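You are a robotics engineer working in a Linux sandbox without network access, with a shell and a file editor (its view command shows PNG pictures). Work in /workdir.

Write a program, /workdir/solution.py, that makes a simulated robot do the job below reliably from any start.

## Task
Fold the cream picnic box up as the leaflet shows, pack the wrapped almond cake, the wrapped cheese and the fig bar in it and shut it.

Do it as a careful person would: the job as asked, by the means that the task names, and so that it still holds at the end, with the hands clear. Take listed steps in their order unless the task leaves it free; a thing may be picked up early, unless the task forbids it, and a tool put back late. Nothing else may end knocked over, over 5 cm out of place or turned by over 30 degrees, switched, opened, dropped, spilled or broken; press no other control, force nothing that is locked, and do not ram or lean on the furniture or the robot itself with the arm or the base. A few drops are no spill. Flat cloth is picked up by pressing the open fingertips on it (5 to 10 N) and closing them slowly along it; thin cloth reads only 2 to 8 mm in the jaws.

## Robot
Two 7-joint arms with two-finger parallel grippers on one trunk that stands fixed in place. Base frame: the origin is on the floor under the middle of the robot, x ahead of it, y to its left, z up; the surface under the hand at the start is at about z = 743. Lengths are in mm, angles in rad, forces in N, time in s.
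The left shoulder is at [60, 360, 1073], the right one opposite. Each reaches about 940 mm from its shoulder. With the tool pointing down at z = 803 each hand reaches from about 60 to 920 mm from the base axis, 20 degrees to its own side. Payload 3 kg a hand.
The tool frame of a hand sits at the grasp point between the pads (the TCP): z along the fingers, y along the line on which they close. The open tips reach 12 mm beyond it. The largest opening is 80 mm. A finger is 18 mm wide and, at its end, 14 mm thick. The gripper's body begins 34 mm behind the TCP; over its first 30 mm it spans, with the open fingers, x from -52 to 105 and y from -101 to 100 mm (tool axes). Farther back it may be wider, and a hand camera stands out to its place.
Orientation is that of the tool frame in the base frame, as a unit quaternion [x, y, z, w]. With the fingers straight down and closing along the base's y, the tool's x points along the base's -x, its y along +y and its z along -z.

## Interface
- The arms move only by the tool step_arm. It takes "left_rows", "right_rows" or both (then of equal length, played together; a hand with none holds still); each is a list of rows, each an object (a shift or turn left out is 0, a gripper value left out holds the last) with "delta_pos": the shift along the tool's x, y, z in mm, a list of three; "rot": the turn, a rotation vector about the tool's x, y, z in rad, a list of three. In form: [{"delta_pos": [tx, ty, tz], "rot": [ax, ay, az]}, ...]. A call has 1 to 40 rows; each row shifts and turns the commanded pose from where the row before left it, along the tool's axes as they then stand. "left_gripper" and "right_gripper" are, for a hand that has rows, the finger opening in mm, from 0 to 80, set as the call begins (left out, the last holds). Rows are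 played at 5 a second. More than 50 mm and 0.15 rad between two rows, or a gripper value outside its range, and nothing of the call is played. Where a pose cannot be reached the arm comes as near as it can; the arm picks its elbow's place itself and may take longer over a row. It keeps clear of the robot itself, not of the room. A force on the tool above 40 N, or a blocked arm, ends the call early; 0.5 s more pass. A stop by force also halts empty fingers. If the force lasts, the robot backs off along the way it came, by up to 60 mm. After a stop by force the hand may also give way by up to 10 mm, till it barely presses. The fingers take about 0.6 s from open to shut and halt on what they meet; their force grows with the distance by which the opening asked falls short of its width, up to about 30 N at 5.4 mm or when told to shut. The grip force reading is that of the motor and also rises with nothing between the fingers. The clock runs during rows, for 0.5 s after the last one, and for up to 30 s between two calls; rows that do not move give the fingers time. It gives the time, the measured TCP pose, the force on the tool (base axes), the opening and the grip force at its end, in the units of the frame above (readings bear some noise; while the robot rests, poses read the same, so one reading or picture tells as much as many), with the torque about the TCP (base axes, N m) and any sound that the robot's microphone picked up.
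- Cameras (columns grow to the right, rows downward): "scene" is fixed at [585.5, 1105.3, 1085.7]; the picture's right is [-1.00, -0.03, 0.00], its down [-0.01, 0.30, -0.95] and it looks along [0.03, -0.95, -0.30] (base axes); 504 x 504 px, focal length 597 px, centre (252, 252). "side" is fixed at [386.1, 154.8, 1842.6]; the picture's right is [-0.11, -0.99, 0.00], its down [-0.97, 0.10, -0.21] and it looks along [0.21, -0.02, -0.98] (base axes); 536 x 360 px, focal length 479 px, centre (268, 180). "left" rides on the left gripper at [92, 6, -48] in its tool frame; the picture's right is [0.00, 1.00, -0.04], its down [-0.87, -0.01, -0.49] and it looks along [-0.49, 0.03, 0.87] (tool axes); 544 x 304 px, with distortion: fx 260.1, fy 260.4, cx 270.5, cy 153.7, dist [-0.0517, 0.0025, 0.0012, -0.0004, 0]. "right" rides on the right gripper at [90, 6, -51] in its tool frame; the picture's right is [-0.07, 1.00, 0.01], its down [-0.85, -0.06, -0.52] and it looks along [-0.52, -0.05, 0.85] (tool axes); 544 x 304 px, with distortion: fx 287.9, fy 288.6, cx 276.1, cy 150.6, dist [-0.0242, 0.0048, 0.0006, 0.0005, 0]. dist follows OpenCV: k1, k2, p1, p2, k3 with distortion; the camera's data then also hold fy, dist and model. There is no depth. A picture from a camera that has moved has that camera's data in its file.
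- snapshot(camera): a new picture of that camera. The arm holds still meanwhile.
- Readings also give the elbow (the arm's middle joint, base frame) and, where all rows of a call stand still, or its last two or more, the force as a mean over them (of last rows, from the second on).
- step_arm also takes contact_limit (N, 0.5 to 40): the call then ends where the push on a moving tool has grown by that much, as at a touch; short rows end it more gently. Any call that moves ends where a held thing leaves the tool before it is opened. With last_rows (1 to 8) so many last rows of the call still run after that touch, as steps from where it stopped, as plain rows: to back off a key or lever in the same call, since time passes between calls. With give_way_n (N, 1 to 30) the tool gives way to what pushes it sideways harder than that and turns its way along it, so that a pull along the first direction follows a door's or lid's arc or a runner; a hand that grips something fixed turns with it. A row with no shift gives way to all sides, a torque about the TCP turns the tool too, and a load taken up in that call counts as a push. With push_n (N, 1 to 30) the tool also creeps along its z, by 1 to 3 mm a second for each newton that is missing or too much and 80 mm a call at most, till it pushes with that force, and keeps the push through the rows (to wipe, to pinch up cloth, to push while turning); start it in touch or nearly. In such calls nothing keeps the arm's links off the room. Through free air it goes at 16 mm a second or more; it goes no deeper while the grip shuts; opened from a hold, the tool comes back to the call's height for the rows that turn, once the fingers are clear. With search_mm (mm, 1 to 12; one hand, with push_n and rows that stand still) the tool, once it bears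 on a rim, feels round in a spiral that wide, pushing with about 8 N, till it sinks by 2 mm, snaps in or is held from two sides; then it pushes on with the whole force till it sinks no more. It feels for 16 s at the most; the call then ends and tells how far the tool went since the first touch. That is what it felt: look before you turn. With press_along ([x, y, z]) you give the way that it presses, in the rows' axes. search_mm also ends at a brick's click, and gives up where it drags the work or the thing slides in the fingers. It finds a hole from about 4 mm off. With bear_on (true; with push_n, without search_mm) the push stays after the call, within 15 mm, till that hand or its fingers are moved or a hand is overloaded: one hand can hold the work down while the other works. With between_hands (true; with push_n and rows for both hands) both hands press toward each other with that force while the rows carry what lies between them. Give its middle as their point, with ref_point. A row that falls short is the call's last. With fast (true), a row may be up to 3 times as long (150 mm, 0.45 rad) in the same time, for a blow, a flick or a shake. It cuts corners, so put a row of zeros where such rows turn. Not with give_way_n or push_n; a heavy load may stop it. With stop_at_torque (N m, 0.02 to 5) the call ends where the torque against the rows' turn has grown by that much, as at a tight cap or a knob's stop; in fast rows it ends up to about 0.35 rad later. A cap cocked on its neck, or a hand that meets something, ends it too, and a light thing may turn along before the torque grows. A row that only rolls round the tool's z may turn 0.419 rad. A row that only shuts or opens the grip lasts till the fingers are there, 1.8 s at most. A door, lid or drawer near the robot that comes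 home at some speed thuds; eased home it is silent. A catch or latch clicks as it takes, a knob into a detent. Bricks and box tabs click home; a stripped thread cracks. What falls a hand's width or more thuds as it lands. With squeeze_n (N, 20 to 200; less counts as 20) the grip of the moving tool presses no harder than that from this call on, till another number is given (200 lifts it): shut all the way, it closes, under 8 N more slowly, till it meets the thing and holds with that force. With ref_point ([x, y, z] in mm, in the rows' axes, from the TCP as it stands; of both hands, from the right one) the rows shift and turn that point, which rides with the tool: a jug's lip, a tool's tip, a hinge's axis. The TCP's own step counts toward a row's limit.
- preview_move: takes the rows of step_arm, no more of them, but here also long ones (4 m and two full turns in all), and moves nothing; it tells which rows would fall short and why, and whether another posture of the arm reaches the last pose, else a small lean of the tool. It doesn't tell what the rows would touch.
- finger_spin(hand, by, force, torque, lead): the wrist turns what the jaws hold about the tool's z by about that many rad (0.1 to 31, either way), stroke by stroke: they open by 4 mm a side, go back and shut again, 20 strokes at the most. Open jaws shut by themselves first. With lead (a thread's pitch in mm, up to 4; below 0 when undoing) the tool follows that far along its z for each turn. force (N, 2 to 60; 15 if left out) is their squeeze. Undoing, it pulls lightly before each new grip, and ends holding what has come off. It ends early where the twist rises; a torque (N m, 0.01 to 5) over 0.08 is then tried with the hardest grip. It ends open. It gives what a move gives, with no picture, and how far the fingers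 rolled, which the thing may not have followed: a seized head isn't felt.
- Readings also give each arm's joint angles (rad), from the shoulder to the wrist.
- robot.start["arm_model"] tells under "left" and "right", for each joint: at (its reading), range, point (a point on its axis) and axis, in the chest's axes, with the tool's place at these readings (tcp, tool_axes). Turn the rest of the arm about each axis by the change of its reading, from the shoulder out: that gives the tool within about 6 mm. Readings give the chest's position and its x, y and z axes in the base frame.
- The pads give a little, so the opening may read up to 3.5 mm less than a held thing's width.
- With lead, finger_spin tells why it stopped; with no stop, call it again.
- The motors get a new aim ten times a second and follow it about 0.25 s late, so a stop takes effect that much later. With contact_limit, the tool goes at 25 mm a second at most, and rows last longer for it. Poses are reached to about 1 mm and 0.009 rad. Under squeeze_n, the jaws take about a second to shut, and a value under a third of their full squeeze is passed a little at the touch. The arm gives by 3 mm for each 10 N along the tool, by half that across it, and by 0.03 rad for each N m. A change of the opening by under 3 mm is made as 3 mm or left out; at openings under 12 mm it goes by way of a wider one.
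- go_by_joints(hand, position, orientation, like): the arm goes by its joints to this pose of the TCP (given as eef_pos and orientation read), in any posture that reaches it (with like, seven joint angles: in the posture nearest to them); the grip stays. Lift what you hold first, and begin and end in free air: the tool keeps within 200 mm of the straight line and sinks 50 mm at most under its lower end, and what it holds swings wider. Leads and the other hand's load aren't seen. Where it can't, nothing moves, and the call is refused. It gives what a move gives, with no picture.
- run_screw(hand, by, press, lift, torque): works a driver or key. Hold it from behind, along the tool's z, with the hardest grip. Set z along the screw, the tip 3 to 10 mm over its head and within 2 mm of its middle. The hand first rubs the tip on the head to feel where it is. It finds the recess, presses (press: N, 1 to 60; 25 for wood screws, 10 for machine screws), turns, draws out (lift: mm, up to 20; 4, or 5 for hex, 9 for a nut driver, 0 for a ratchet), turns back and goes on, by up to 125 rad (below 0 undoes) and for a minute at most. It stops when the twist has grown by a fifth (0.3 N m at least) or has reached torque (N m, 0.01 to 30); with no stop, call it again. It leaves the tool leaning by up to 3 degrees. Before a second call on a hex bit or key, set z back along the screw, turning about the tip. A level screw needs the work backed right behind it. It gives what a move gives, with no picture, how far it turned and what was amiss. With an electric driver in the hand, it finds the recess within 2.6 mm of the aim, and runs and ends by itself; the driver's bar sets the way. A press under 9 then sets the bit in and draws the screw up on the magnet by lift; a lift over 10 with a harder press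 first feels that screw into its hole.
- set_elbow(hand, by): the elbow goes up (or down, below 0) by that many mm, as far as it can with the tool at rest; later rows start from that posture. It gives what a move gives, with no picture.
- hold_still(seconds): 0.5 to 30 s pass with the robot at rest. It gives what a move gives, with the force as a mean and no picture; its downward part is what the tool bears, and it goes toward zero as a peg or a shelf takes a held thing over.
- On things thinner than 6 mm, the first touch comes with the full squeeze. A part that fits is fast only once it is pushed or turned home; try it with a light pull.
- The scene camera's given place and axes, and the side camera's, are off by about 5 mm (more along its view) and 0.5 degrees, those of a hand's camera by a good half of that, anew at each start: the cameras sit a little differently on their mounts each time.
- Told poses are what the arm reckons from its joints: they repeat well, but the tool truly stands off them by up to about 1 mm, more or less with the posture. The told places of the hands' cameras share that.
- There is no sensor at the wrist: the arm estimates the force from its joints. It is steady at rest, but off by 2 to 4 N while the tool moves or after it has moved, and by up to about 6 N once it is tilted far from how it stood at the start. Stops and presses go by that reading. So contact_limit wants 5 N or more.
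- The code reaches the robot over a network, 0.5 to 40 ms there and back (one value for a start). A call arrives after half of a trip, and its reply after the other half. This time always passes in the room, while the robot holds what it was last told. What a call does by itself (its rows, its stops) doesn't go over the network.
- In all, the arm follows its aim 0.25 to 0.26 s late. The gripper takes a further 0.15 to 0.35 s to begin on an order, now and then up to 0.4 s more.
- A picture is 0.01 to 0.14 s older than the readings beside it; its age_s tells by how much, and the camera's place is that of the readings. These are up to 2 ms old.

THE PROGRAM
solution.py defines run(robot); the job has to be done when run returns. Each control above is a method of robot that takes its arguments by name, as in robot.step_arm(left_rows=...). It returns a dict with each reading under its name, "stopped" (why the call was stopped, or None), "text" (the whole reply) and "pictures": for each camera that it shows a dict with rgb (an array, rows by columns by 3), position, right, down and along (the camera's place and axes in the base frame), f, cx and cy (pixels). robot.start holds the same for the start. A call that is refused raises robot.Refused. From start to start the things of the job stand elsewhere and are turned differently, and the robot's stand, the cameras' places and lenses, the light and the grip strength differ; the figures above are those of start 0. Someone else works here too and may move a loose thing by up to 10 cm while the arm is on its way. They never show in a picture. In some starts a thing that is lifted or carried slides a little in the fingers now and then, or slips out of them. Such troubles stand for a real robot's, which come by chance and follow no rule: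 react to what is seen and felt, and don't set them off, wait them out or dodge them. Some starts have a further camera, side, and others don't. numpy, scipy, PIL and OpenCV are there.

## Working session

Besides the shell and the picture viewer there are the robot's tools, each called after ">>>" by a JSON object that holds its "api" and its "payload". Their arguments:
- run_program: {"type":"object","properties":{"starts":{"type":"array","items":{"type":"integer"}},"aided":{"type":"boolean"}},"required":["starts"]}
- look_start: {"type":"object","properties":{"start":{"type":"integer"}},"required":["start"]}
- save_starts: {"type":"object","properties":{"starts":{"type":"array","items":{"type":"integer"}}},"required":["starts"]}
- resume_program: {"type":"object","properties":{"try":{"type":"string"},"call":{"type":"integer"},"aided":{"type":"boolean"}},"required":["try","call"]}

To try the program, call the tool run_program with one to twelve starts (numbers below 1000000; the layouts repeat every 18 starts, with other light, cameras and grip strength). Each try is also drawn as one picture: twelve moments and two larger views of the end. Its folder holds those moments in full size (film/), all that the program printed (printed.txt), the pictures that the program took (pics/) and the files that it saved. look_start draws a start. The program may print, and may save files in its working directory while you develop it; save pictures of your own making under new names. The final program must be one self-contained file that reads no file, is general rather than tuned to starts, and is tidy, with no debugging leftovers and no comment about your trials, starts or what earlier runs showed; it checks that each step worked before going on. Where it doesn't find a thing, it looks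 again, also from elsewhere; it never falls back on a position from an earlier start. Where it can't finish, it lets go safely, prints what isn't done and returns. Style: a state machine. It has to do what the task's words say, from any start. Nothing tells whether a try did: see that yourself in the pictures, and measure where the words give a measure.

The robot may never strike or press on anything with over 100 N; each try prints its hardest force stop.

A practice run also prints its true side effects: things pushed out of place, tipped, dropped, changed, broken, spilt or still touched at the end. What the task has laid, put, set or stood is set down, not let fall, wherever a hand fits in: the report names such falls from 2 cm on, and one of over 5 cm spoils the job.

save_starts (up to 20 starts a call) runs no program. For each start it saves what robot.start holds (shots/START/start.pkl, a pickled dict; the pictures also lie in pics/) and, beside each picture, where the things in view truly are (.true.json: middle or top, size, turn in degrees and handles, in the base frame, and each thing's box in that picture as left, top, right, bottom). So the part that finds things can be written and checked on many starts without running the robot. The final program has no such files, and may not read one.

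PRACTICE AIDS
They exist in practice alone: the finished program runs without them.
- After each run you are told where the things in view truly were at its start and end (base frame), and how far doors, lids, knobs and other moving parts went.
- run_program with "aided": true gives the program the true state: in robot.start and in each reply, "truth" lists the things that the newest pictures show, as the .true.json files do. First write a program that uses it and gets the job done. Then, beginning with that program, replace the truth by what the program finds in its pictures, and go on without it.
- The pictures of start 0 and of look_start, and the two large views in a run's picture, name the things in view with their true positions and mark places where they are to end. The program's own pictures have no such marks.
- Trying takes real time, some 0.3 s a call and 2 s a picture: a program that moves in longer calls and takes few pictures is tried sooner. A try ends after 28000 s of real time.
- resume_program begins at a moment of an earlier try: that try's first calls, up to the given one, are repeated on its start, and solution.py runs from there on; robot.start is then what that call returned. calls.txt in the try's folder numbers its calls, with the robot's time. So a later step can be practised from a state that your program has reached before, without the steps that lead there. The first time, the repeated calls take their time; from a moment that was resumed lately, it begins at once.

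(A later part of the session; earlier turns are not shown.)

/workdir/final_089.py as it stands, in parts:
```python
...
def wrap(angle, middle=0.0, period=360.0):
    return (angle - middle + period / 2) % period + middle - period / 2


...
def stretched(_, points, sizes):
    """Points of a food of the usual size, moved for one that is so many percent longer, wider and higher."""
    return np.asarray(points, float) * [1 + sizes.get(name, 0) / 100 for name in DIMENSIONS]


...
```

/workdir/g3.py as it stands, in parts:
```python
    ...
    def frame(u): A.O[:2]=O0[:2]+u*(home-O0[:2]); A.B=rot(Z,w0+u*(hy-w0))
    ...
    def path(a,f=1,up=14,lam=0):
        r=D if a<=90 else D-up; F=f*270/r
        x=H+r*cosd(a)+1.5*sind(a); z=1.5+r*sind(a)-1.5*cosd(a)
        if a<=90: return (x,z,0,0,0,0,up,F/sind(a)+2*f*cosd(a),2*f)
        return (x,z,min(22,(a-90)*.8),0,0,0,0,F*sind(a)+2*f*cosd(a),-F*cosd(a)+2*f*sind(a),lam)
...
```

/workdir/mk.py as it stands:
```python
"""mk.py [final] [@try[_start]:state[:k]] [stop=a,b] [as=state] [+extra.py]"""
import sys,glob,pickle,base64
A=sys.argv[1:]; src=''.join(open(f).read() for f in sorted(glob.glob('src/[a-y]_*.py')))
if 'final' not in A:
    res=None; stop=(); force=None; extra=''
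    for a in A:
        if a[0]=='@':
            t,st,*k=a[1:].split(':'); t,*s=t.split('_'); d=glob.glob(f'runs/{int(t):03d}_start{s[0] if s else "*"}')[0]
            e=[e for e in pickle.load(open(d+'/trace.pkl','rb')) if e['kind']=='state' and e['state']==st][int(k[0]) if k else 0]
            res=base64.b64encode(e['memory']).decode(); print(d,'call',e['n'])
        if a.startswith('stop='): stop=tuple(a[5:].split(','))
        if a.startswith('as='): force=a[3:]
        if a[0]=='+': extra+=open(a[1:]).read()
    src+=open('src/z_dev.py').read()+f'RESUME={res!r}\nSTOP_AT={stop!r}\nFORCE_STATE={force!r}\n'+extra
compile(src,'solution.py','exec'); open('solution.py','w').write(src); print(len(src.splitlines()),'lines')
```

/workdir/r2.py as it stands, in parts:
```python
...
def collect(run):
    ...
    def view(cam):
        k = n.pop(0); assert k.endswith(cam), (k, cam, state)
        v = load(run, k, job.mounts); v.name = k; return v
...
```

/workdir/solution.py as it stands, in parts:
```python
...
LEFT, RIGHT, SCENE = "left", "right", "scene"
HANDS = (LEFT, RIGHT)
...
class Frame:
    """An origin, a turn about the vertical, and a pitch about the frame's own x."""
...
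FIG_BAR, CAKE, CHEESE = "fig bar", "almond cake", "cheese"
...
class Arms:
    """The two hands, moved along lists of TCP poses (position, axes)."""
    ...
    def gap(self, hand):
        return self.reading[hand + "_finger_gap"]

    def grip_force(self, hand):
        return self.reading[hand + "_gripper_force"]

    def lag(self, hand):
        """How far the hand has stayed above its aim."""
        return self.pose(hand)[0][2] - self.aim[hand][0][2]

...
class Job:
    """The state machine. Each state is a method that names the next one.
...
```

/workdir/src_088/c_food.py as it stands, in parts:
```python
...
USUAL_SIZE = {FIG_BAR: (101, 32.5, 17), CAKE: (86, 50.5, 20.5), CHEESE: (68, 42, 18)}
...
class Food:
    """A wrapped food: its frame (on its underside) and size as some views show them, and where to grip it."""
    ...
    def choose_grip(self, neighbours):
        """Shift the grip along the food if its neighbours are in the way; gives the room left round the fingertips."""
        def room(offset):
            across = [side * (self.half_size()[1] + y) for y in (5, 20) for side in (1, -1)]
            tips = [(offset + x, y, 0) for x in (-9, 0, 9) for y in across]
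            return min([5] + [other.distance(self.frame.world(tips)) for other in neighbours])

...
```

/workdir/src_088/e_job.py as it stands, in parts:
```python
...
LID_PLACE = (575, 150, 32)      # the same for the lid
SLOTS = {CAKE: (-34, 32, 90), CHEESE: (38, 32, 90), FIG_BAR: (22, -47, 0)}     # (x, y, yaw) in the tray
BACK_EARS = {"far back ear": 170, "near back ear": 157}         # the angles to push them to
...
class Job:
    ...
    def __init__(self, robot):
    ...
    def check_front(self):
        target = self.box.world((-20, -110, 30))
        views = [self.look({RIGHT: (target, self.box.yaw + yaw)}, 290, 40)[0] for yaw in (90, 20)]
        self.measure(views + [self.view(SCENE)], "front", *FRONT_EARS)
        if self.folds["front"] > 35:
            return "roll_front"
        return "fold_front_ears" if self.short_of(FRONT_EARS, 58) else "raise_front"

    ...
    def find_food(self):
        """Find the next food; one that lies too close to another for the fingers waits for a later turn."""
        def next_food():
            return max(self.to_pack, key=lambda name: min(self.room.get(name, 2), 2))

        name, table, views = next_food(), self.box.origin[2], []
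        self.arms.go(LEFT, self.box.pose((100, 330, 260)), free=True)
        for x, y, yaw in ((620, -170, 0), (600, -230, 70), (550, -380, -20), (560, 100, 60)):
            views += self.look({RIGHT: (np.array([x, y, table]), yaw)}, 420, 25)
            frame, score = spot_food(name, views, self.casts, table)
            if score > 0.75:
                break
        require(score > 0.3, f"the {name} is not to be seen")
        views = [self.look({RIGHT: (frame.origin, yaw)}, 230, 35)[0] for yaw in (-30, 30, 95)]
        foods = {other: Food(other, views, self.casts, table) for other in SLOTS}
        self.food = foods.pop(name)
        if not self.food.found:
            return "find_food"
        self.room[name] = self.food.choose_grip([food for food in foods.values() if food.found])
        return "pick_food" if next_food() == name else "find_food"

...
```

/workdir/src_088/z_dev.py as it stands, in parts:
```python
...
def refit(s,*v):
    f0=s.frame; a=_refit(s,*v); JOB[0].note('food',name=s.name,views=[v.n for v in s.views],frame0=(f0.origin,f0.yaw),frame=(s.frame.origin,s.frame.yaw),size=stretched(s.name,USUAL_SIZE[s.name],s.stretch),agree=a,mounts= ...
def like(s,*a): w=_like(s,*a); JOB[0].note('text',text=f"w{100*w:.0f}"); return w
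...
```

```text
truly, at the end (base frame, mm): cream picnic box middle [581.0, 148.0, 744.0], turned 33.0 degrees; wrapped almond cake middle [535.0, 156.0, 756.0], turned -57.0 degrees; cream picnic box inside top [580.0, 150.0, 745.0], turned 33.0 degrees; wrapped cheese middle [597.0, 194.0, 754.0], turned 123.0 degrees; fig bar middle [626.0, 119.0, 753.0], turned -147.0 degrees; cream picnic box wall top middle [634.0, 65.0, 796.0], turned to 78.9 degrees (shut 90.0, open 0.0); cream picnic box back wall middle [526.0, 235.0, 769.0], turned to 87.6 degrees (shut 90.0, open 0.0); cream picnic box front wall middle [636.0, 63.0, 769.0], turned to 89.6 degrees (shut 90.0, open 0.0); cream picnic box inner wall middle [632.0, 68.0, 771.0], turned to 100.1 degrees (shut 90.0, open 0.0); cream picnic box lid flap middle [630.0, 72.0, 772.0], turned to 86.9 degrees (shut 90.0, open 0.0); cream picnic box right back ear middle [585.0, 268.0, 770.0], turned to 89.7 degrees (shut 90.0, open 0.0); cream picnic box left front ear middle [577.0, 29.0, 770.0], turned to 89.6 degrees (shut 90.0, open 0.0); cream picnic box left back ear middle [471.0, 194.0, 770.0], turned to 89.7 degrees (shut 90.0, open 0.0); cream picnic box right front ear middle [691.0, 102.0, 770.0], turned to 89.6 degrees (shut 90.0, open 0.0); cream picnic box lid middle [577.0, 154.0, 794.0], turned to 92.8 degrees (shut 90.0, open 0.0); cream picnic box right lid wing middle [656.0, 201.0, 774.0], turned to 90.2 degrees (shut 90.0, open 0.0)
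truly, parts that move: cream picnic box left side turns from 90 (shut) to 0 (open) degrees: 0 at the start, 0 to 134.1 on the way, 89.3 at the end; cream picnic box front wall turns from 90 (shut) to 0 (open) degrees: -0 at the start, -0 to 90.9 on the way, 89.6 at the end; cream picnic box left front ear turns from 90 (shut) to 0 (open) degrees: -0 at the start, -0.2 to 132.2 on the way, 89.6 at the end; cream picnic box wall top turns from 90 (shut) to 0 (open) degrees: -0 at the start, -0 to 97.6 on the way, 78.9 at the end; cream picnic box back wall turns from 90 (shut) to 0 (open) degrees: -0 at the start, -1.1 to 90.5 on the way, 87.6 at the end; cream picnic box right side turns from 90 (shut) to 0 (open) degrees: 0 at the start, 0 to 134.7 on the way, 89.3 at the end; cream picnic box inner wall turns from 90 (shut) to 0 (open) degrees: 0 at the start, 0 to 113 on the way, 100.1 at the end; cream picnic box left back ear turns from 90 (shut) to 0 (open) degrees: 0 at the start, 0 to 159 on the way, 89.7 at the end

start 27017: the program ran to its end; ended at 1010 s after 685 calls; force stops 0; side effects: none; picture: runs/091_start27017/film.png
truly, at the start (base frame, mm): cream picnic box middle [499.0, 102.0, 745.0], turned 29.0 degrees; wrapped almond cake middle [771.0, -287.0, 766.0], turned 87.0 degrees; cream picnic box inside top [498.0, 103.0, 747.0], turned 29.0 degrees; wrapped cheese middle [701.0, -257.0, 764.0], turned 98.0 degrees; fig bar middle [628.0, -272.0, 764.0], turned 82.0 degrees; picnic box leaflet middle [855.0, 137.0, 876.0], turned -88.0 degrees; cream picnic box right side middle [606.0, 161.0, 745.0], turned to 0.0 degrees (shut 90.0, open 0.0); cream picnic box right back ear middle [544.0, 272.0, 745.0],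 turned to 0.0 degrees (shut 90.0, open 0.0); cream picnic box right front ear middle [668.0, 50.0, 745.0], turned to -0.0 degrees (shut 90.0, open 0.0); cream picnic box back wall middle [437.0, 213.0, 745.0], turned to -0.0 degrees (shut 90.0, open 0.0); picnic serving board middle [689.0, -265.0, 749.0], turned -102.0 degrees; cream picnic box front wall middle [561.0, -9.0, 745.0], turned to -0.0 degrees (shut 90.0, open 0.0); cream picnic box wall top middle [575.0, -35.0, 745.0], turned to -0.0 degrees (shut 90.0, open 0.0); cream picnic box right lid wing middle [474.0, 377.0, 745.0], turned to 0.0 degrees (shut 90.0, open 0.0); cream picnic box inner wall middle [589.0, -59.0, 745.0], turned to 0.0 degrees (shut 90.0, open 0.0); cream picnic box lid middle [377.0, 319.0, 745.0], turned to 0.0 degrees (shut 90.0, open 0.0)
truly, at the end (base frame, mm): cream picnic box middle [577.0, 146.0, 745.0], turned 32.0 degrees; wrapped almond cake middle [533.0, 155.0, 757.0], turned 122.0 degrees; cream picnic box inside top [576.0, 148.0, 747.0], turned 32.0 degrees; wrapped cheese middle [595.0, 193.0, 755.0], turned 122.0 degrees; fig bar middle [622.0, 118.0, 755.0], turned 32.0 degrees; cream picnic box wall top middle [630.0, 63.0, 797.0], turned to 77.8 degrees (shut 90.0, open 0.0); cream picnic box front wall middle [632.0, 60.0, 771.0], turned to 89.6 degrees (shut 90.0, open 0.0); cream picnic box inner wall middle [628.0, 66.0, 773.0], turned to 101.2 degrees (shut 90.0, open 0.0); cream picnic box lid flap middle [626.0, 70.0, 773.0], turned to 86.8 degrees (shut 90.0, open 0.0); cream picnic box back wall middle [522.0, 233.0, 771.0], turned to 87.6 degrees (shut 90.0, open 0.0); cream picnic box right front ear middle [687.0, 99.0, 771.0], turned to 89.6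 degrees (shut 90.0, open 0.0); cream picnic box right back ear middle [582.0, 266.0, 771.0], turned to 89.6 degrees (shut 90.0, open 0.0); cream picnic box left front ear middle [573.0, 27.0, 771.0], turned to 89.6 degrees (shut 90.0, open 0.0); cream picnic box left back ear middle [467.0, 193.0, 771.0], turned to 89.7 degrees (shut 90.0, open 0.0); cream picnic box lid middle [574.0, 152.0, 795.0], turned to 92.9 degrees (shut 90.0, open 0.0); picnic box leaflet middle [855.0, 137.0, 876.0], turned -88.0 degrees
truly, parts that move: cream picnic box right side turns from 90 (shut) to 0 (open) degrees: 0 at the start, 0 to 134.4 on the way, 89.3 at the end; cream picnic box right back ear turns from 90 (shut) to 0 (open) degrees: 0 at the start, -0.3 to 161.6 on the way, 89.6 at the end; cream picnic box right front ear turns from 90 (shut) to 0 (open) degrees: -0 at the start, -0.3 to 131.4 on the way, 89.6 at the end; cream picnic box back wall turns from 90 (shut) to 0 (open) degrees: -0 at the start, -1.1 to 90.5 on the way, 87.6 at the end; cream picnic box front wall turns from 90 (shut) to 0 (open) degrees: -0 at the start, -0.2 to 91.1 on the way, 89.6 at the end; cream picnic box wall top turns from 90 (shut) to 0 (open) degrees: -0 at the start, -0 to 96.4 on the way, 77.8 at the end; cream picnic box right lid wing turns from 90 (shut) to 0 (open) degrees: 0 at the start, 0 to 157.8 on the way, 90.7 at the end; cream picnic box inner wall turns from 90 (shut) to 0 (open) degrees: 0 at the start, 0 to 112.9 on the way, 101.2 at the end
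The almond cake has been moved.
The fig bar has slipped.

start 36001: the program ran to its end; ended at 1041 s after 693 calls; force stops 0; side effects: none; picture: runs/091_start36001/film.png
truly, at the start (base frame, mm): cream picnic box middle [617.0, 280.0, 751.0], turned 8.0 degrees; wrapped almond cake middle [674.0, -123.0, 771.0], turned 47.0 degrees; cream picnic box inside top [617.0, 282.0, 752.0], turned 8.0 degrees; wrapped cheese middle [594.0, -99.0, 770.0], turned -101.0 degrees; fig bar middle [744.0, -165.0, 770.0], turned -103.0 degrees; picnic serving board middle [667.0, -130.0, 755.0], turned 74.0 degrees; cream picnic box left side middle [496.0, 264.0, 751.0], turned to 0.0 degrees (shut 90.0, open 0.0); cream picnic box left back ear middle [479.0, 389.0, 751.0], turned to 0.0 degrees (shut 90.0, open 0.0); cream picnic box left front ear middle [513.0, 137.0, 751.0], turned to -0.0 degrees (shut 90.0, open 0.0); cream picnic box back wall middle [600.0, 406.0, 751.0], turned to -0.0 degrees (shut 90.0, open 0.0); cream picnic box inner wall middle [641.0, 97.0, 751.0], turned to 0.0 degrees (shut 90.0, open 0.0); cream picnic box front wall middle [634.0, 154.0, 751.0], turned to -0.0 degrees (shut 90.0, open 0.0); cream picnic box wall top middle [638.0, 125.0, 751.0], turned to -0.0 degrees (shut 90.0, open 0.0); cream picnic box left lid wing middle [472.0, 516.0, 751.0], turned to 0.0 degrees (shut 90.0, open 0.0); cream picnic box right side middle [738.0, 296.0, 751.0], turned to 0.0 degrees (shut 90.0, open 0.0); cream picnic box lid middle [584.0, 527.0, 751.0], turned to 0.0 degrees (shut 90.0, open 0.0)
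truly, at the end (base frame, mm): cream picnic box middle [573.0, 134.0, 751.0], turned 35.0 degrees; wrapped almond cake middle [528.0, 138.0, 763.0], turned 125.0 degrees; cream picnic box inside top [572.0, 135.0, 752.0], turned 35.0 degrees; wrapped cheese middle [587.0, 181.0, 762.0], turned -55.0 degrees; fig bar middle [618.0, 106.0, 762.0], turned -145.0 degrees; cream picnic box wall top middle [630.0, 53.0, 802.0], turned to 81.1 degrees (shut 90.0, open 0.0); cream picnic box back wall middle [514.0, 218.0, 777.0], turned to 87.6 degrees (shut 90.0, open 0.0); cream picnic box front wall middle [632.0, 51.0, 777.0], turned to 89.5 degrees (shut 90.0, open 0.0); cream picnic box inner wall middle [628.0, 57.0, 778.0], turned to 98.0 degrees (shut 90.0, open 0.0); cream picnic box left back ear middle [461.0, 175.0, 777.0], turned to 89.7 degrees (shut 90.0, open 0.0); cream picnic box lid flap middle [626.0, 60.0, 779.0], turned to 86.9 degrees (shut 90.0, open 0.0); cream picnic box left front ear middle [575.0, 15.0, 777.0], turned to 89.6 degrees (shut 90.0, open 0.0); cream picnic box right back ear middle [572.0, 254.0, 777.0], turned to 89.6 degrees (shut 90.0, open 0.0); cream picnic box right front ear middle [685.0, 93.0, 777.0], turned to 89.6 degrees (shut 90.0, open 0.0); picnic serving board middle [667.0, -130.0, 755.0], turned 74.0 degrees; cream picnic box lid middle [569.0, 140.0, 801.0], turned to 92.9 degrees (shut 90.0, open 0.0)
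truly, parts that move: cream picnic box left side turns from 90 (shut) to 0 (open) degrees: 0 at the start, 0 to 135.1 on the way, 89.3 at the end; cream picnic box left back ear turns from 90 (shut) to 0 (open) degrees: 0 at the start, -1.1 to 159.7 on the way, 89.7 at the end; cream picnic box left front ear turns from 90 (shut) to 0 (open) degrees: -0 at the start, -1.1 to 127.3 on the way, 89.6 at the end; cream picnic box back wall turns from 90 (shut) to 0 (open) degrees: -0 at the start, -1.1 to 90.5 on the way, 87.6 at the end; cream picnic box inner wall turns from 90 (shut) to 0 (open) degrees: 0 at the start, 0 to 109.8 on the way, 98 at the end; cream picnic box front wall turns from 90 (shut) to 0 (open) degrees: -0 at the start, -0 to 91.1 on the way, 89.5 at the end; cream picnic box wall top turns from 90 (shut) to 0 (open) degrees: -0 at the start, -0 to 97.9 on the way, 81.1 at the end; cream picnic box left lid wing turns from 90 (shut) to 0 (open) degrees: 0 at the start, 0 to 172 on the way, 99.8 at the end
The fig bar has not come up.

start 36002: the program ran to its end; ended at 822 s after 527 calls; force stops 0; side effects: none; picture: runs/091_start36002/film.png
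truly, at the start (base frame, mm): cream picnic box middle [593.0, 171.0, 748.0], turned 9.0 degrees; wrapped almond cake middle [553.0, -179.0, 767.0], turned 14.0 degrees; cream picnic box inside top [592.0, 172.0, 749.0], turned 9.0 degrees; wrapped cheese middle [643.0, -174.0, 767.0], turned -87.0 degrees; fig bar middle [727.0, -145.0, 765.0], turned 78.0 degrees; picnic serving board middle [638.0, -172.0, 752.0], turned 95.0 degrees; cream picnic box left side middle [472.0, 151.0, 748.0], turned to 0.0 degrees (shut 90.0, open 0.0); cream picnic box back wall middle [572.0, 296.0, 748.0], turned to -0.0 degrees (shut 90.0, open 0.0); cream picnic box left back ear middle [452.0, 276.0, 748.0], turned to 0.0 degrees (shut 90.0, open 0.0); cream picnic box right side middle [713.0, 190.0, 748.0], turned to 0.0 degrees (shut 90.0, open 0.0); cream picnic box right back ear middle [693.0, 315.0, 748.0], turned to 0.0 degrees (shut 90.0, open 0.0); cream picnic box lid middle [553.0, 417.0, 748.0], turned to 0.0 degrees (shut 90.0, open 0.0); cream picnic box front wall middle [613.0, 45.0, 748.0], turned to -0.0 degrees (shut 90.0, open 0.0); cream picnic box left front ear middle [493.0, 25.0, 748.0], turned to -0.0 degrees (shut 90.0, open 0.0); cream picnic box left lid wing middle [441.0, 402.0, 748.0], turned to 0.0 degrees (shut 90.0, open 0.0); cream picnic box inner wall middle [622.0, -11.0, 748.0], turned to 0.0 degrees (shut 90.0, open 0.0)
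truly, at the end (base frame, mm): cream picnic box middle [573.0, 148.0, 748.0], turned 34.0 degrees; wrapped almond cake middle [527.0, 154.0, 759.0], turned 124.0 degrees; cream picnic box inside top [572.0, 150.0, 749.0], turned 34.0 degrees; wrapped cheese middle [587.0, 195.0, 759.0], turned -56.0 degrees; fig bar middle [618.0, 120.0, 757.0], turned 34.0 degrees; cream picnic box wall top middle [628.0, 66.0, 799.0], turned to 80.5 degrees (shut 90.0, open 0.0); cream picnic box front wall middle [630.0, 63.0, 773.0], turned to 89.5 degrees (shut 90.0, open 0.0); cream picnic box inner wall middle [626.0, 69.0, 775.0], turned to 98.5 degrees (shut 90.0, open 0.0); cream picnic box lid flap middle [623.0, 73.0, 776.0], turned to 86.8 degrees (shut 90.0, open 0.0); cream picnic box back wall middle [517.0, 234.0, 773.0], turned to 87.6 degrees (shut 90.0, open 0.0); cream picnic box right front ear middle [684.0, 103.0, 774.0], turned to 89.6 degrees (shut 90.0, open 0.0); cream picnic box right back ear middle [576.0, 268.0, 774.0], turned to 89.7 degrees (shut 90.0, open 0.0); cream picnic box left front ear middle [571.0, 29.0, 774.0], turned to 89.6 degrees (shut 90.0, open 0.0); cream picnic box left back ear middle [462.0, 192.0, 774.0], turned to 89.7 degrees (shut 90.0, open 0.0); cream picnic box lid middle [569.0, 154.0, 798.0], turned to 92.9 degrees (shut 90.0, open 0.0); picnic serving board middle [638.0, -172.0, 752.0], turned 95.0 degrees
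truly, parts that move: cream picnic box left side turns from 90 (shut) to 0 (open) degrees: 0 at the start, 0 to 130.4 on the way, 89.3 at the end; cream picnic box back wall turns from 90 (shut) to 0 (open) degrees: -0 at the start, -1.2 to 90.6 on the way, 87.6 at the end; cream picnic box left back ear turns from 90 (shut) to 0 (open) degrees: 0 at the start, 0 to 161.9 on the way, 89.7 at the end; cream picnic box right side turns from 90 (shut) to 0 (open) degrees: 0 at the start, 0 to 133 on the way, 89.3 at the end; cream picnic box right back ear turns from 90 (shut) to 0 (open) degrees: 0 at the start, 0 to 163.4 on the way, 89.7 at the end; cream picnic box lid turns from 90 (shut) to 0 (open) degrees: 0 at the start, -5.5 to 92.9 on the way, 92.9 at the end; cream picnic box front wall turns from 90 (shut) to 0 (open) degrees: -0 at the start, -0 to 90.8 on the way, 89.5 at the end; cream picnic box left front ear turns from 90 (shut) to 0 (open) degrees: -0 at the start, -0.1 to 127.2 on the way, 89.6 at the end

start 36004: the program ran to its end; ended at 722 s after 450 calls; force stops 0; side effects: none; picture: runs/091_start36004/film.png
truly, at the start (base frame, mm): cream picnic box middle [516.0, 189.0, 735.0], turned 22.0 degrees; wrapped almond cake middle [623.0, -272.0, 755.0], turned 115.0 degrees; cream picnic box inside top [515.0, 191.0, 737.0], turned 22.0 degrees; wrapped cheese middle [594.0, -185.0, 754.0], turned 20.0 degrees; fig bar middle [540.0, -117.0, 754.0], turned 28.0 degrees; picnic serving board middle [586.0, -198.0, 739.0], turned -153.0 degrees; cream picnic box back wall middle [467.0, 307.0, 735.0], turned to -0.0 degrees (shut 90.0, open 0.0); cream picnic box right back ear middle [581.0, 353.0, 735.0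], turned to 0.0 degrees (shut 90.0, open 0.0); cream picnic box right side middle [629.0, 236.0, 735.0], turned to 0.0 degrees (shut 90.0, open 0.0); cream picnic box left back ear middle [355.0, 261.0, 735.0], turned to 0.0 degrees (shut 90.0, open 0.0); cream picnic box left side middle [403.0, 143.0, 735.0], turned to 0.0 degrees (shut 90.0, open 0.0); cream picnic box lid middle [421.0, 420.0, 735.0], turned to 0.0 degrees (shut 90.0, open 0.0); cream picnic box front wall middle [564.0, 72.0, 735.0], turned to -0.0 degrees (shut 90.0, open 0.0); cream picnic box right lid wing middle [524.0, 466.0, 735.0], turned to 0.0 degrees (shut 90.0, open 0.0); cream picnic box right front ear middle [677.0, 118.0, 735.0], turned to -0.0 degrees (shut 90.0, open 0.0); picnic box leaflet middle [830.0, 338.0, 866.0], turned -78.0 degrees
truly, at the end (base frame, mm): cream picnic box middle [577.0, 149.0, 735.0], turned 33.0 degrees; wrapped almond cake middle [532.0, 157.0, 747.0], turned 123.0 degrees; cream picnic box inside top [576.0, 151.0, 737.0], turned 33.0 degrees; wrapped cheese middle [577.0, -159.0, 754.0], turned 23.0 degrees; fig bar middle [540.0, -117.0, 754.0], turned 28.0 degrees; cream picnic box right lid wing middle [526.0, 394.0, 814.0], turned to 90.4 degrees (shut 90.0, open 0.0); cream picnic box lid middle [447.0, 347.0, 794.0], turned to -2.1 degrees (shut 90.0, open 0.0); cream picnic box left lid wing middle [373.0, 293.0, 814.0], turned to 91.4 degrees (shut 90.0, open 0.0); cream picnic box lid flap middle [395.0, 426.0, 851.0], turned to 53.8 degrees (shut 90.0, open 0.0); cream picnic box right back ear middle [581.0, 268.0, 761.0], turned to 93.6 degrees (shut 90.0, open 0.0); cream picnic box left back ear middle [467.0, 193.0, 761.0],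 turned to 92.3 degrees (shut 90.0, open 0.0); picnic serving board middle [586.0, -198.0, 739.0], turned -153.0 degrees; cream picnic box back wall middle [509.0, 254.0, 746.0], turned to 24.7 degrees (shut 90.0, open 0.0); cream picnic box right side middle [658.0, 203.0, 761.0], turned to 89.3 degrees (shut 90.0, open 0.0); cream picnic box left side middle [496.0, 96.0, 761.0], turned to 88.7 degrees (shut 90.0, open 0.0); cream picnic box wall top middle [632.0, 67.0, 787.0], turned to 78.9 degrees (shut 90.0, open 0.0)
truly, parts that move: cream picnic box back wall turns from 90 (shut) to 0 (open) degrees: -0 at the start, -1.3 to 28.3 on the way, 24.7 at the end; cream picnic box right back ear turns from 90 (shut) to 0 (open) degrees: 0 at the start, 0 to 162.4 on the way, 93.6 at the end; cream picnic box right side turns from 90 (shut) to 0 (open) degrees: 0 at the start, 0 to 133.5 on the way, 89.3 at the end; cream picnic box left back ear turns from 90 (shut) to 0 (open) degrees: 0 at the start, 0 to 161.4 on the way, 92.3 at the end; cream picnic box left side turns from 90 (shut) to 0 (open) degrees: 0 at the start, 0 to 132.7 on the way, 88.7 at the end; cream picnic box lid turns from 90 (shut) to 0 (open) degrees: 0 at the start, -5.4 to 11 on the way, -2.1 at the end; cream picnic box front wall turns from 90 (shut) to 0 (open) degrees: -0 at the start, -0.5 to 90.6 on the way, 89.6 at the end; cream picnic box right lid wing turns from 90 (shut) to 0 (open) degrees: 0 at the start, 0 to 156.3 on the way, 90.4 at the end
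The cheese has been moved.
The cheese has no room for the fingers.
The fig bar has no room for the fingers.
The cheese has no room for the fingers.
Not done: packing the cheese, packing the fig bar, shutting the lid

start 36006: the program ran to its end; ended at 875 s after 567 calls; force stops 0; side effects: none; picture: runs/091_start36006/film.png
truly, at the start (base frame, mm): cream picnic box middle [578.0, 199.0, 746.0], turned 4.0 degrees; wrapped almond cake middle [797.0, -108.0, 765.0], turned -141.0 degrees; cream picnic box inside top [578.0, 201.0, 747.0], turned 4.0 degrees; wrapped cheese middle [764.0, -190.0, 764.0], turned -178.0 degrees; fig bar middle [725.0, -266.0, 764.0], turned 125.0 degrees; cream picnic box right side middle [700.0, 207.0, 746.0], turned to 0.0 degrees (shut 90.0, open 0.0); cream picnic box back wall middle [570.0, 326.0, 746.0], turned to -0.0 degrees (shut 90.0, open 0.0); picnic serving board middle [757.0, -183.0, 750.0], turned -28.0 degrees; cream picnic box right back ear middle [692.0, 333.0, 746.0], turned to 0.0 degrees (shut 90.0, open 0.0); cream picnic box front wall middle [587.0, 72.0, 746.0], turned to -0.0 degrees (shut 90.0, open 0.0); cream picnic box left side middle [456.0, 191.0, 746.0], turned to 0.0 degrees (shut 90.0, open 0.0); cream picnic box right front ear middle [709.0, 80.0, 746.0], turned to -0.0 degrees (shut 90.0, open 0.0); cream picnic box wall top middle [589.0, 43.0, 746.0], turned to -0.0 degrees (shut 90.0, open 0.0); cream picnic box left back ear middle [448.0, 317.0, 746.0], turned to 0.0 degrees (shut 90.0, open 0.0); cream picnic box inner wall middle [591.0, 15.0, 746.0], turned to 0.0 degrees (shut 90.0, open 0.0); cream picnic box left front ear middle [465.0, 64.0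, 746.0], turned to -0.0 degrees (shut 90.0, open 0.0)
truly, at the end (base frame, mm): cream picnic box middle [579.0, 144.0, 746.0], turned 33.0 degrees; wrapped almond cake middle [533.0, 150.0, 756.0], turned -57.0 degrees; wrapped cheese middle [593.0, 190.0, 756.0], turned -58.0 degrees; fig bar middle [623.0, 115.0, 756.0], turned 33.0 degrees; cream picnic box wall top middle [633.0, 61.0, 797.0], turned to 80.3 degrees (shut 90.0, open 0.0); cream picnic box back wall middle [523.0, 230.0, 771.0], turned to 87.6 degrees (shut 90.0, open 0.0); cream picnic box front wall middle [635.0, 58.0, 771.0], turned to 89.5 degrees (shut 90.0, open 0.0); cream picnic box inner wall middle [631.0, 64.0, 773.0], turned to 98.8 degrees (shut 90.0, open 0.0); cream picnic box lid flap middle [628.0, 68.0, 774.0], turned to 86.9 degrees (shut 90.0, open 0.0); cream picnic box left front ear middle [576.0, 24.0, 772.0], turned to 89.6 degrees (shut 90.0, open 0.0); cream picnic box left back ear middle [469.0, 189.0, 772.0], turned to 89.7 degrees (shut 90.0, open 0.0); cream picnic box right front ear middle [690.0, 98.0, 772.0], turned to 89.6 degrees (shut 90.0, open 0.0); cream picnic box lid middle [576.0, 150.0, 796.0], turned to 92.8 degrees (shut 90.0, open 0.0); cream picnic box right lid wing middle [654.0, 196.0, 776.0], turned to 92.0 degrees (shut 90.0, open 0.0); picnic serving board middle [757.0, -183.0, 750.0], turned -28.0 degrees; cream picnic box right side middle [661.0, 196.0, 771.0], turned to 89.3 degrees (shut 90.0, open 0.0)
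truly, parts that move: cream picnic box right side turns from 90 (shut) to 0 (open) degrees: 0 at the start, 0 to 134.5 on the way, 89.3 at the end; cream picnic box back wall turns from 90 (shut) to 0 (open) degrees: -0 at the start, -1.1 to 90.6 on the way, 87.6 at the end; cream picnic box right back ear turns from 90 (shut) to 0 (open) degrees: 0 at the start, -0.3 to 161.2 on the way, 89.6 at the end; cream picnic box front wall turns from 90 (shut) to 0 (open) degrees: -0 at the start, -0 to 90.5 on the way, 89.5 at the end; cream picnic box left side turns from 90 (shut) to 0 (open) degrees: 0 at the start, 0 to 132.5 on the way, 89.3 at the end; cream picnic box right front ear turns from 90 (shut) to 0 (open) degrees: -0 at the start, -0.4 to 131.3 on the way, 89.6 at the end; cream picnic box wall top turns from 90 (shut) to 0 (open) degrees: -0 at the start, -0 to 97.7 on the way, 80.3 at the end; cream picnic box left back ear turns from 90 (shut) to 0 (open) degrees: 0 at the start, 0 to 161.1 on the way, 89.7 at the end

start 36010: the program ran to its end; ended at 893 s after 566 calls; force stops 0; side effects: none; picture: runs/091_start36010/film.png
truly, at the start (base frame, mm): cream picnic box middle [609.0, 181.0, 740.0], turned 21.0 degrees; wrapped almond cake middle [656.0, -187.0, 760.0], turned -118.0 degrees; cream picnic box inside top [608.0, 182.0, 741.0], turned 21.0 degrees; wrapped cheese middle [735.0, -225.0, 759.0], turned 151.0 degrees; fig bar middle [791.0, -267.0, 758.0], turned -125.0 degrees; cream picnic box back wall middle [564.0, 300.0, 740.0], turned to -0.0 degrees (shut 90.0, open 0.0); cream picnic box left side middle [495.0, 138.0, 740.0], turned to 0.0 degrees (shut 90.0, open 0.0); cream picnic box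 right side middle [723.0, 224.0, 740.0], turned to 0.0 degrees (shut 90.0, open 0.0); cream picnic box front wall middle [654.0, 62.0, 740.0], turned to -0.0 degrees (shut 90.0, open 0.0); cream picnic box left back ear middle [450.0, 256.0, 740.0], turned to 0.0 degrees (shut 90.0, open 0.0); cream picnic box right back ear middle [678.0, 342.0, 740.0], turned to 0.0 degrees (shut 90.0, open 0.0); cream picnic box wall top middle [664.0, 35.0, 740.0], turned to -0.0 degrees (shut 90.0, open 0.0); picnic serving board middle [724.0, -228.0, 744.0], turned 70.0 degrees; cream picnic box left front ear middle [540.0, 18.0, 740.0], turned to -0.0 degrees (shut 90.0, open 0.0); cream picnic box right front ear middle [768.0, 105.0, 740.0], turned to -0.0 degrees (shut 90.0, open 0.0); cream picnic box inner wall middle [674.0, 8.0, 740.0], turned to 0.0 degrees (shut 90.0, open 0.0)
truly, at the end (base frame, mm): cream picnic box middle [576.0, 143.0, 740.0], turned 33.0 degrees; wrapped almond cake middle [530.0, 151.0, 752.0], turned -57.0 degrees; cream picnic box inside top [575.0, 145.0, 741.0], turned 33.0 degrees; wrapped cheese middle [591.0, 188.0, 751.0], turned -57.0 degrees; fig bar middle [619.0, 113.0, 750.0], turned -147.0 degrees; cream picnic box wall top middle [629.0, 61.0, 792.0], turned to 79.3 degrees (shut 90.0, open 0.0); cream picnic box back wall middle [520.0, 230.0, 766.0], turned to 87.6 degrees (shut 90.0, open 0.0); cream picnic box front wall middle [631.0, 58.0, 766.0], turned to 89.5 degrees (shut 90.0, open 0.0); cream picnic box inner wall middle [627.0, 64.0, 767.0], turned to 99.8 degrees (shut 90.0, open 0.0); cream picnic box lid flap middle [625.0, 68.0, 768.0], turned to 86.8 degrees (shut 90.0, open 0.0); cream picnic box right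 front ear middle [686.0, 97.0, 766.0], turned to 89.6 degrees (shut 90.0, open 0.0); cream picnic box left front ear middle [572.0, 24.0, 766.0], turned to 89.6 degrees (shut 90.0, open 0.0); cream picnic box left back ear middle [465.0, 189.0, 766.0], turned to 89.7 degrees (shut 90.0, open 0.0); cream picnic box lid middle [572.0, 149.0, 790.0], turned to 92.9 degrees (shut 90.0, open 0.0); cream picnic box right lid wing middle [651.0, 197.0, 770.0], turned to 89.2 degrees (shut 90.0, open 0.0); cream picnic box right side middle [657.0, 196.0, 766.0], turned to 89.3 degrees (shut 90.0, open 0.0)
truly, parts that move: cream picnic box back wall turns from 90 (shut) to 0 (open) degrees: -0 at the start, -1.4 to 90.6 on the way, 87.6 at the end; cream picnic box left side turns from 90 (shut) to 0 (open) degrees: 0 at the start, 0 to 134.1 on the way, 89.3 at the end; cream picnic box right side turns from 90 (shut) to 0 (open) degrees: 0 at the start, 0 to 134.6 on the way, 89.3 at the end; cream picnic box front wall turns from 90 (shut) to 0 (open) degrees: -0 at the start, -0.3 to 90.5 on the way, 89.5 at the end; cream picnic box left back ear turns from 90 (shut) to 0 (open) degrees: 0 at the start, 0 to 161.2 on the way, 89.7 at the end; cream picnic box right back ear turns from 90 (shut) to 0 (open) degrees: 0 at the start, -0.5 to 163.1 on the way, 89.7 at the end; cream picnic box wall top turns from 90 (shut) to 0 (open) degrees: -0 at the start, -0 to 97.6 on the way, 79.3 at the end; cream picnic box left front ear turns from 90 (shut) to 0 (open) degrees: -0 at the start, -0.3 to 131.4 on the way, 89.6 at the end
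The fig bar has been moved.
```

```bash
cd /workdir
sed -n '/^class Food/,$p' src/c_food.py; python3 - <<'EOF'
import glob,os
from PIL import Image
import numpy as np
r="runs/091_start36004"
names=[os.path.basename(p) for p in sorted(glob.glob(f"{r}/pics/*.png")) if not os.path.basename(p).startswith("000")]
snaps=[l.split()[0] for l in open(f"{r}/calls.txt") if "snapshot" in l]
print([(n[:5],s) for n,s in zip(names,snaps)][-32:])
Image.fromarray(np.hstack([np.array(Image.open(f"{r}/pics/{n}").convert("RGB")) for n in (names[-1],names[-7])])).save("v/room.png")
EOF
```

```text
class Food:
    """A wrapped food: its frame (on its underside) and size as some views show them, and where to grip it."""
    COLOURS = {FIG_BAR: ((RED + BLUE) / 2, GREEN), CAKE: (RED, GREEN), CHEESE: (GREEN, BLUE)}

    def __init__(self, name, views, casts, table):
        length, width, height = USUAL_SIZE[name]
        outline = np.array([(-1, -1), (1, -1), (1, 1), (-1, 1)]) * (length / 2, width / 2)
        self.model = Model({name: outline}, height, stretched, 5, *self.COLOURS[name], lettered=True)
        self.name, self.casts, self.views, self.offset = name, casts, [], 0
        frame, score = spot_food(name, views, casts, table, witnesses=len(views))
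        self.frame = Frame(frame.origin, wrap(frame.yaw, 35, 180))
        self.found = score > 0.2 and self.refit(*views) > 0.4

    def refit(self, *views):
        """Take further views into account; gives their agreement."""
        self.views += views
        sighting = Sighting(self.views, self.model, self.frame, {}, DIMENSIONS, height_doubt=8, reaches=(16, 10, 6, 4))
        self.frame, self.stretch = sighting.frame, sighting.values
        self.length, self.width, _ = stretched(self.name, USUAL_SIZE[self.name], self.stretch)
        return sighting.agreement()

    def likeness(self, view, frame):
        """Up to 1: how much more of the wrapper's colour a view has inside the outline in this frame than round it."""
        inside = view.cover(self.model, frame, self.stretch)
        ring = cv2.dilate(inside, np.ones((41, 41))) - cv2.dilate(inside, np.ones((9, 9)))
        weights = inside / (inside.sum() + 1) - ring / (ring.sum() + 1)
        return np.sum(wrapper_likeness(self.name, view, self.casts) * weights)

    def half_size(self):
        """Half the length and width, on the large side: an edge that a neighbour hides makes a food look small."""
        return np.maximum((self.length + 2, self.width + 2), USUAL_SIZE[self.name][:2]) / 2

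    def loose_gap(self):
        return 2 * self.half_size()[1] + 9

    def distance(self, points):
        return np.max(abs(self.frame.local(points)[:, :2]) - self.half_size(), 1).min()

    def choose_grip(self, neighbours):
        """Shift the grip along the food if its neighbours are in the way; gives the room left round the fingertips."""
        def room(offset):
            across = [side * (self.half_size()[1] + y) for y in (5, 20) for side in (1, -1)]
            tips = [(offset + x, y, 0) for x in (-9, 0, 9) for y in across]
            return min([5] + [other.distance(self.frame.world(tips)) for other in neighbours])

        self.offset = max((0, 5, -5, 10, -10), key=room)
        return room(self.offset)

    def grip(self, height, frame=None):
        """The pose with the fingers across the food, the tips that high over its underside."""
        return (frame or self.frame).pose((self.offset, 0, height))

    def held(self, pose):
        """The food's frame in a hand at this pose."""
        position, axes = pose
        origin = position + axes @ (self.offset, 0, TIP[2] + GRIP_HEIGHT)
        return Frame(origin, np.degrees(np.arctan2(axes[1, 0], axes[0, 0])))

[('371_r', '333'), ('374_r', '336'), ('381_r', '342'), ('384_r', '345'), ('387_r', '348'), ('390_r', '351'), ('394_r', '355'), ('397_r', '358'), ('400_r', '361'), ('403_r', '364'), ('408_r', '368'), ('411_r', '371'), ('414_r', '374'), ('418_r', '378'), ('421_r', '381'), ('424_r', '384'), ('431_r', '391'), ('434_r', '394'), ('437_r', '397'), ('441_r', '400'), ('444_r', '403'), ('447_r', '406'), ('454_r', '413'), ('457_r', '416'), ('460_r', '419'), ('463_r', '422'), ('466_r', '425'), ('469_r', '428'), ('477_r', '435'), ('480_r', '438'), ('483_r', '441'), ('486_r', '444')]
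```

View /workdir/v/room.png

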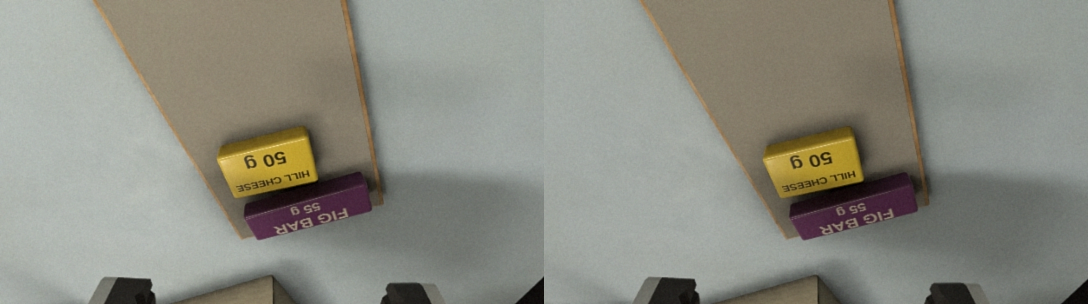

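```bash
cd /workdir && cp -r src src_089 && python3 - <<'EOF'
def sub(p, pairs):
    s=open(p).read()
    for a,b in pairs:
        assert s.count(a)==1, a
        s=s.replace(a,b)
    open(p,'w').write(s)
sub('src/c_food.py', [
('''    """A wrapped food: its frame (on its underside) and size as some views show them, and where to grip it."""
''','''    """A wrapped food: its frame (on its underside) and size as some views show them, and where to grip it.

    The jaws close across its width; for a grip by its ends, length and width change places."""
'''),
('''    def __init__(self, name, views, casts, table):
        length, width, height = USUAL_SIZE[name]
''','''    def __init__(self, name, views, casts, table, by_ends=False):
        length, width, height = self.usual_size = np.take(USUAL_SIZE[name], (1, 0, 2) if by_ends else (0, 1, 2))
'''),
('''        self.name, self.casts, self.views, self.offset = name, casts, [], 0
''','''        self.name, self.casts, self.views, self.offset, self.turn = name, casts, [], 0, -90 if by_ends else 0
'''),
("wrap(frame.yaw, 35, 180)","wrap(frame.yaw + self.turn, 35, 180)"),
("stretched(self.name, USUAL_SIZE[self.name], self.stretch)","stretched(self.name, self.usual_size, self.stretch)"),
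("USUAL_SIZE[self.name][:2]) / 2","self.usual_size[:2]) / 2"),
])
sub('src/e_job.py', [
('''        """Find the next food; one that lies too close to another for the fingers waits for a later turn."""
''','''        """Find the next food. One that lies too close to another for the fingers waits for a later turn, unless it
        is short enough to be taken by its ends."""
'''),
('''        self.room[name] = self.food.choose_grip([food for food in foods.values() if food.found])
''','''        neighbours = [food for food in foods.values() if food.found]
        if self.food.choose_grip(neighbours) < 2 and self.food.length < 75:
            by_ends = Food(name, views, self.casts, table, by_ends=True)
            if by_ends.found and by_ends.choose_grip(neighbours) >= 2:
                self.food = by_ends
        self.room[name] = self.food.choose_grip(neighbours)
'''),
("self.box.yaw + yaw)\n        above","self.box.yaw + yaw + food.turn)\n        above"),
("CHEESE: (38, 32, 90)","CHEESE: (38, 28, 90)"),
])
sub('src/z_dev.py', [("stretched(s.name,USUAL_SIZE[s.name],s.stretch)","stretched(s.name,s.usual_size,s.stretch)")])
EOF
python3 mk.py; cat ev.sh
```

```text
1591 lines
python3 tv.py $1 -q | sed -E 's/\[[0-9]+ SHORT[^]]*\] //g; s/\[[0-9]+ STOP[^]]*held thing[^]]*\] //g; s/@[0-9]+//g; s/\|(check_[a-z]*|find_food|pick_food) //g; s/ \(the readings[^>]*//g' | cut -c1-900
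```

>>> {"api": "run_program", "payload": {"starts": [36004]}}

```text
start 36004: the program ran to its end; ended at 886 s after 571 calls; force stops 0; side effects: none; picture: runs/092_start36004/film.png
truly, at the start (base frame, mm): cream picnic box middle [516.0, 189.0, 735.0], turned 22.0 degrees; wrapped almond cake middle [623.0, -272.0, 755.0], turned 115.0 degrees; cream picnic box inside top [515.0, 191.0, 737.0], turned 22.0 degrees; wrapped cheese middle [594.0, -185.0, 754.0], turned 20.0 degrees; fig bar middle [540.0, -117.0, 754.0], turned 28.0 degrees; picnic serving board middle [586.0, -198.0, 739.0], turned -153.0 degrees; cream picnic box back wall middle [467.0, 307.0, 735.0], turned to -0.0 degrees (shut 90.0, open 0.0); cream picnic box right back ear middle [581.0, 353.0, 735.0], turned to 0.0 degrees (shut 90.0, open 0.0); cream picnic box right side middle [629.0, 236.0, 735.0], turned to 0.0 degrees (shut 90.0, open 0.0); cream picnic box left back ear middle [355.0, 261.0, 735.0], turned to 0.0 degrees (shut 90.0, open 0.0); cream picnic box left side middle [403.0, 143.0, 735.0], turned to 0.0 degrees (shut 90.0, open 0.0); cream picnic box lid middle [421.0, 420.0, 735.0], turned to 0.0 degrees (shut 90.0, open 0.0); cream picnic box front wall middle [564.0, 72.0, 735.0], turned to -0.0 degrees (shut 90.0, open 0.0); cream picnic box right lid wing middle [524.0, 466.0, 735.0], turned to 0.0 degrees (shut 90.0, open 0.0); cream picnic box right front ear middle [677.0, 118.0, 735.0], turned to -0.0 degrees (shut 90.0, open 0.0); picnic box leaflet middle [830.0, 338.0, 866.0], turned -78.0 degrees
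truly, at the end (base frame, mm): cream picnic box middle [577.0, 146.0, 735.0], turned 33.0 degrees; wrapped almond cake middle [532.0, 153.0, 747.0], turned 123.0 degrees; cream picnic box inside top [576.0, 147.0, 737.0], turned 33.0 degrees; wrapped cheese middle [595.0, 188.0, 746.0], turned 123.0 degrees; fig bar middle [623.0, 116.0, 746.0], turned 33.0 degrees; cream picnic box wall top middle [631.0, 63.0, 787.0], turned to 79.5 degrees (shut 90.0, open 0.0); cream picnic box front wall middle [632.0, 60.0, 761.0], turned to 89.5 degrees (shut 90.0, open 0.0); cream picnic box inner wall middle [629.0, 66.0, 762.0], turned to 99.6 degrees (shut 90.0, open 0.0); cream picnic box back wall middle [522.0, 232.0, 761.0], turned to 87.6 degrees (shut 90.0, open 0.0); cream picnic box lid flap middle [626.0, 70.0, 763.0], turned to 86.7 degrees (shut 90.0, open 0.0); cream picnic box right front ear middle [687.0, 99.0, 761.0], turned to 89.6 degrees (shut 90.0, open 0.0); cream picnic box left front ear middle [574.0, 26.0, 761.0], turned to 89.6 degrees (shut 90.0, open 0.0); cream picnic box left back ear middle [467.0, 191.0, 761.0], turned to 89.7 degrees (shut 90.0, open 0.0); cream picnic box right back ear middle [581.0, 265.0, 761.0], turned to 89.5 degrees (shut 90.0, open 0.0); cream picnic box lid middle [573.0, 151.0, 785.0], turned to 93.1 degrees (shut 90.0, open 0.0); cream picnic box left lid wing middle [498.0, 99.0, 765.0], turned to 90.3 degrees (shut 90.0, open 0.0)
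truly, parts that move: cream picnic box back wall turns from 90 (shut) to 0 (open) degrees: -0 at the start, -1.3 to 90.5 on the way, 87.6 at the end; cream picnic box right back ear turns from 90 (shut) to 0 (open) degrees: 0 at the start, -0.1 to 161.4 on the way, 89.5 at the end; cream picnic box right side turns from 90 (shut) to 0 (open) degrees: 0 at the start, 0 to 134.2 on the way, 89.4 at the end; cream picnic box left back ear turns from 90 (shut) to 0 (open) degrees: 0 at the start, 0 to 159.6 on the way, 89.7 at the end; cream picnic box left side turns from 90 (shut) to 0 (open) degrees: 0 at the start, 0 to 132.9 on the way, 89.4 at the end; cream picnic box lid turns from 90 (shut) to 0 (open) degrees: 0 at the start, -5.3 to 93.1 on the way, 93.1 at the end; cream picnic box front wall turns from 90 (shut) to 0 (open) degrees: -0 at the start, -0 to 90.6 on the way, 89.5 at the end; cream picnic box right lid wing turns from 90 (shut) to 0 (open) degrees: 0 at the start, 0 to 159.9 on the way, 92.2 at the end
```

```bash
cd /workdir && cat > rs.py <<'EOF'
"""rs.py run : final program + a resume stub whose state comes from the replay of that run's pictures"""
import sys, pickle, base64, subprocess
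subprocess.run(["python3","mk.py","final"])
import r2
from r1 import *
run = sys.argv[1]; J = []
orig = S.Job.check_lid
def cl(self): r = orig(self); J[:] = [self]; return r
S.Job.check_lid = cl
r2.collect(run); j = J[0]
lens = {h: (np.array([91.,6,-50]), np.array([-.5,0,.866])) for h in S.HANDS}
mem = dict(mounts=j.mounts, casts=j.casts, folds=j.folds, box=(j.box.origin, j.box.yaw), lens=lens); print(mem["box"])
open("solution.py","a").write(f'''

import pickle, base64
def run(robot):
    m = pickle.loads(base64.b64decode({base64.b64encode(pickle.dumps(mem))!r}))
    class R:
        start = dict(robot.start, pictures={{h: dict(position=np.zeros(3), along=np.zeros(3)) for h in HANDS}})
        def __getattr__(s, n): return getattr(robot, n)
    job = Job(R()); job.__dict__.update(m); job.box = Frame(*m["box"])
    job.locked = job.folded_up = True; job.to_pack = [CHEESE, FIG_BAR]; job.state = "find_food"
    g, d = Job.grip_gently, Job.set_down
    def gg(s):
        g(s); print(s.food.name, "turn", s.food.turn, "room", s.room, "size", round(s.food.length,1), round(s.food.width,1), "gap", s.arms.gap(RIGHT), "force", s.arms.grip_force(RIGHT))
    Job.grip_gently = gg
    w = Arms.withdraw
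    def ww(s, hand, back, up=0):
        if back == 85: print("set down: lag", round(s.lag(RIGHT),1), s.reading["right_ft_force"]); job.view(RIGHT)
        w(s, hand, back, up)
    Arms.withdraw = ww
    job.run()
''')
EOF
python3 rs.py runs/091_start36004
```

```text
1505 lines
runs/091_start36004 stopped at find_food IndexError('list index out of range')
(array([578.57275122, 147.75509764, 736.06837531]), 33.516345720898684)
```

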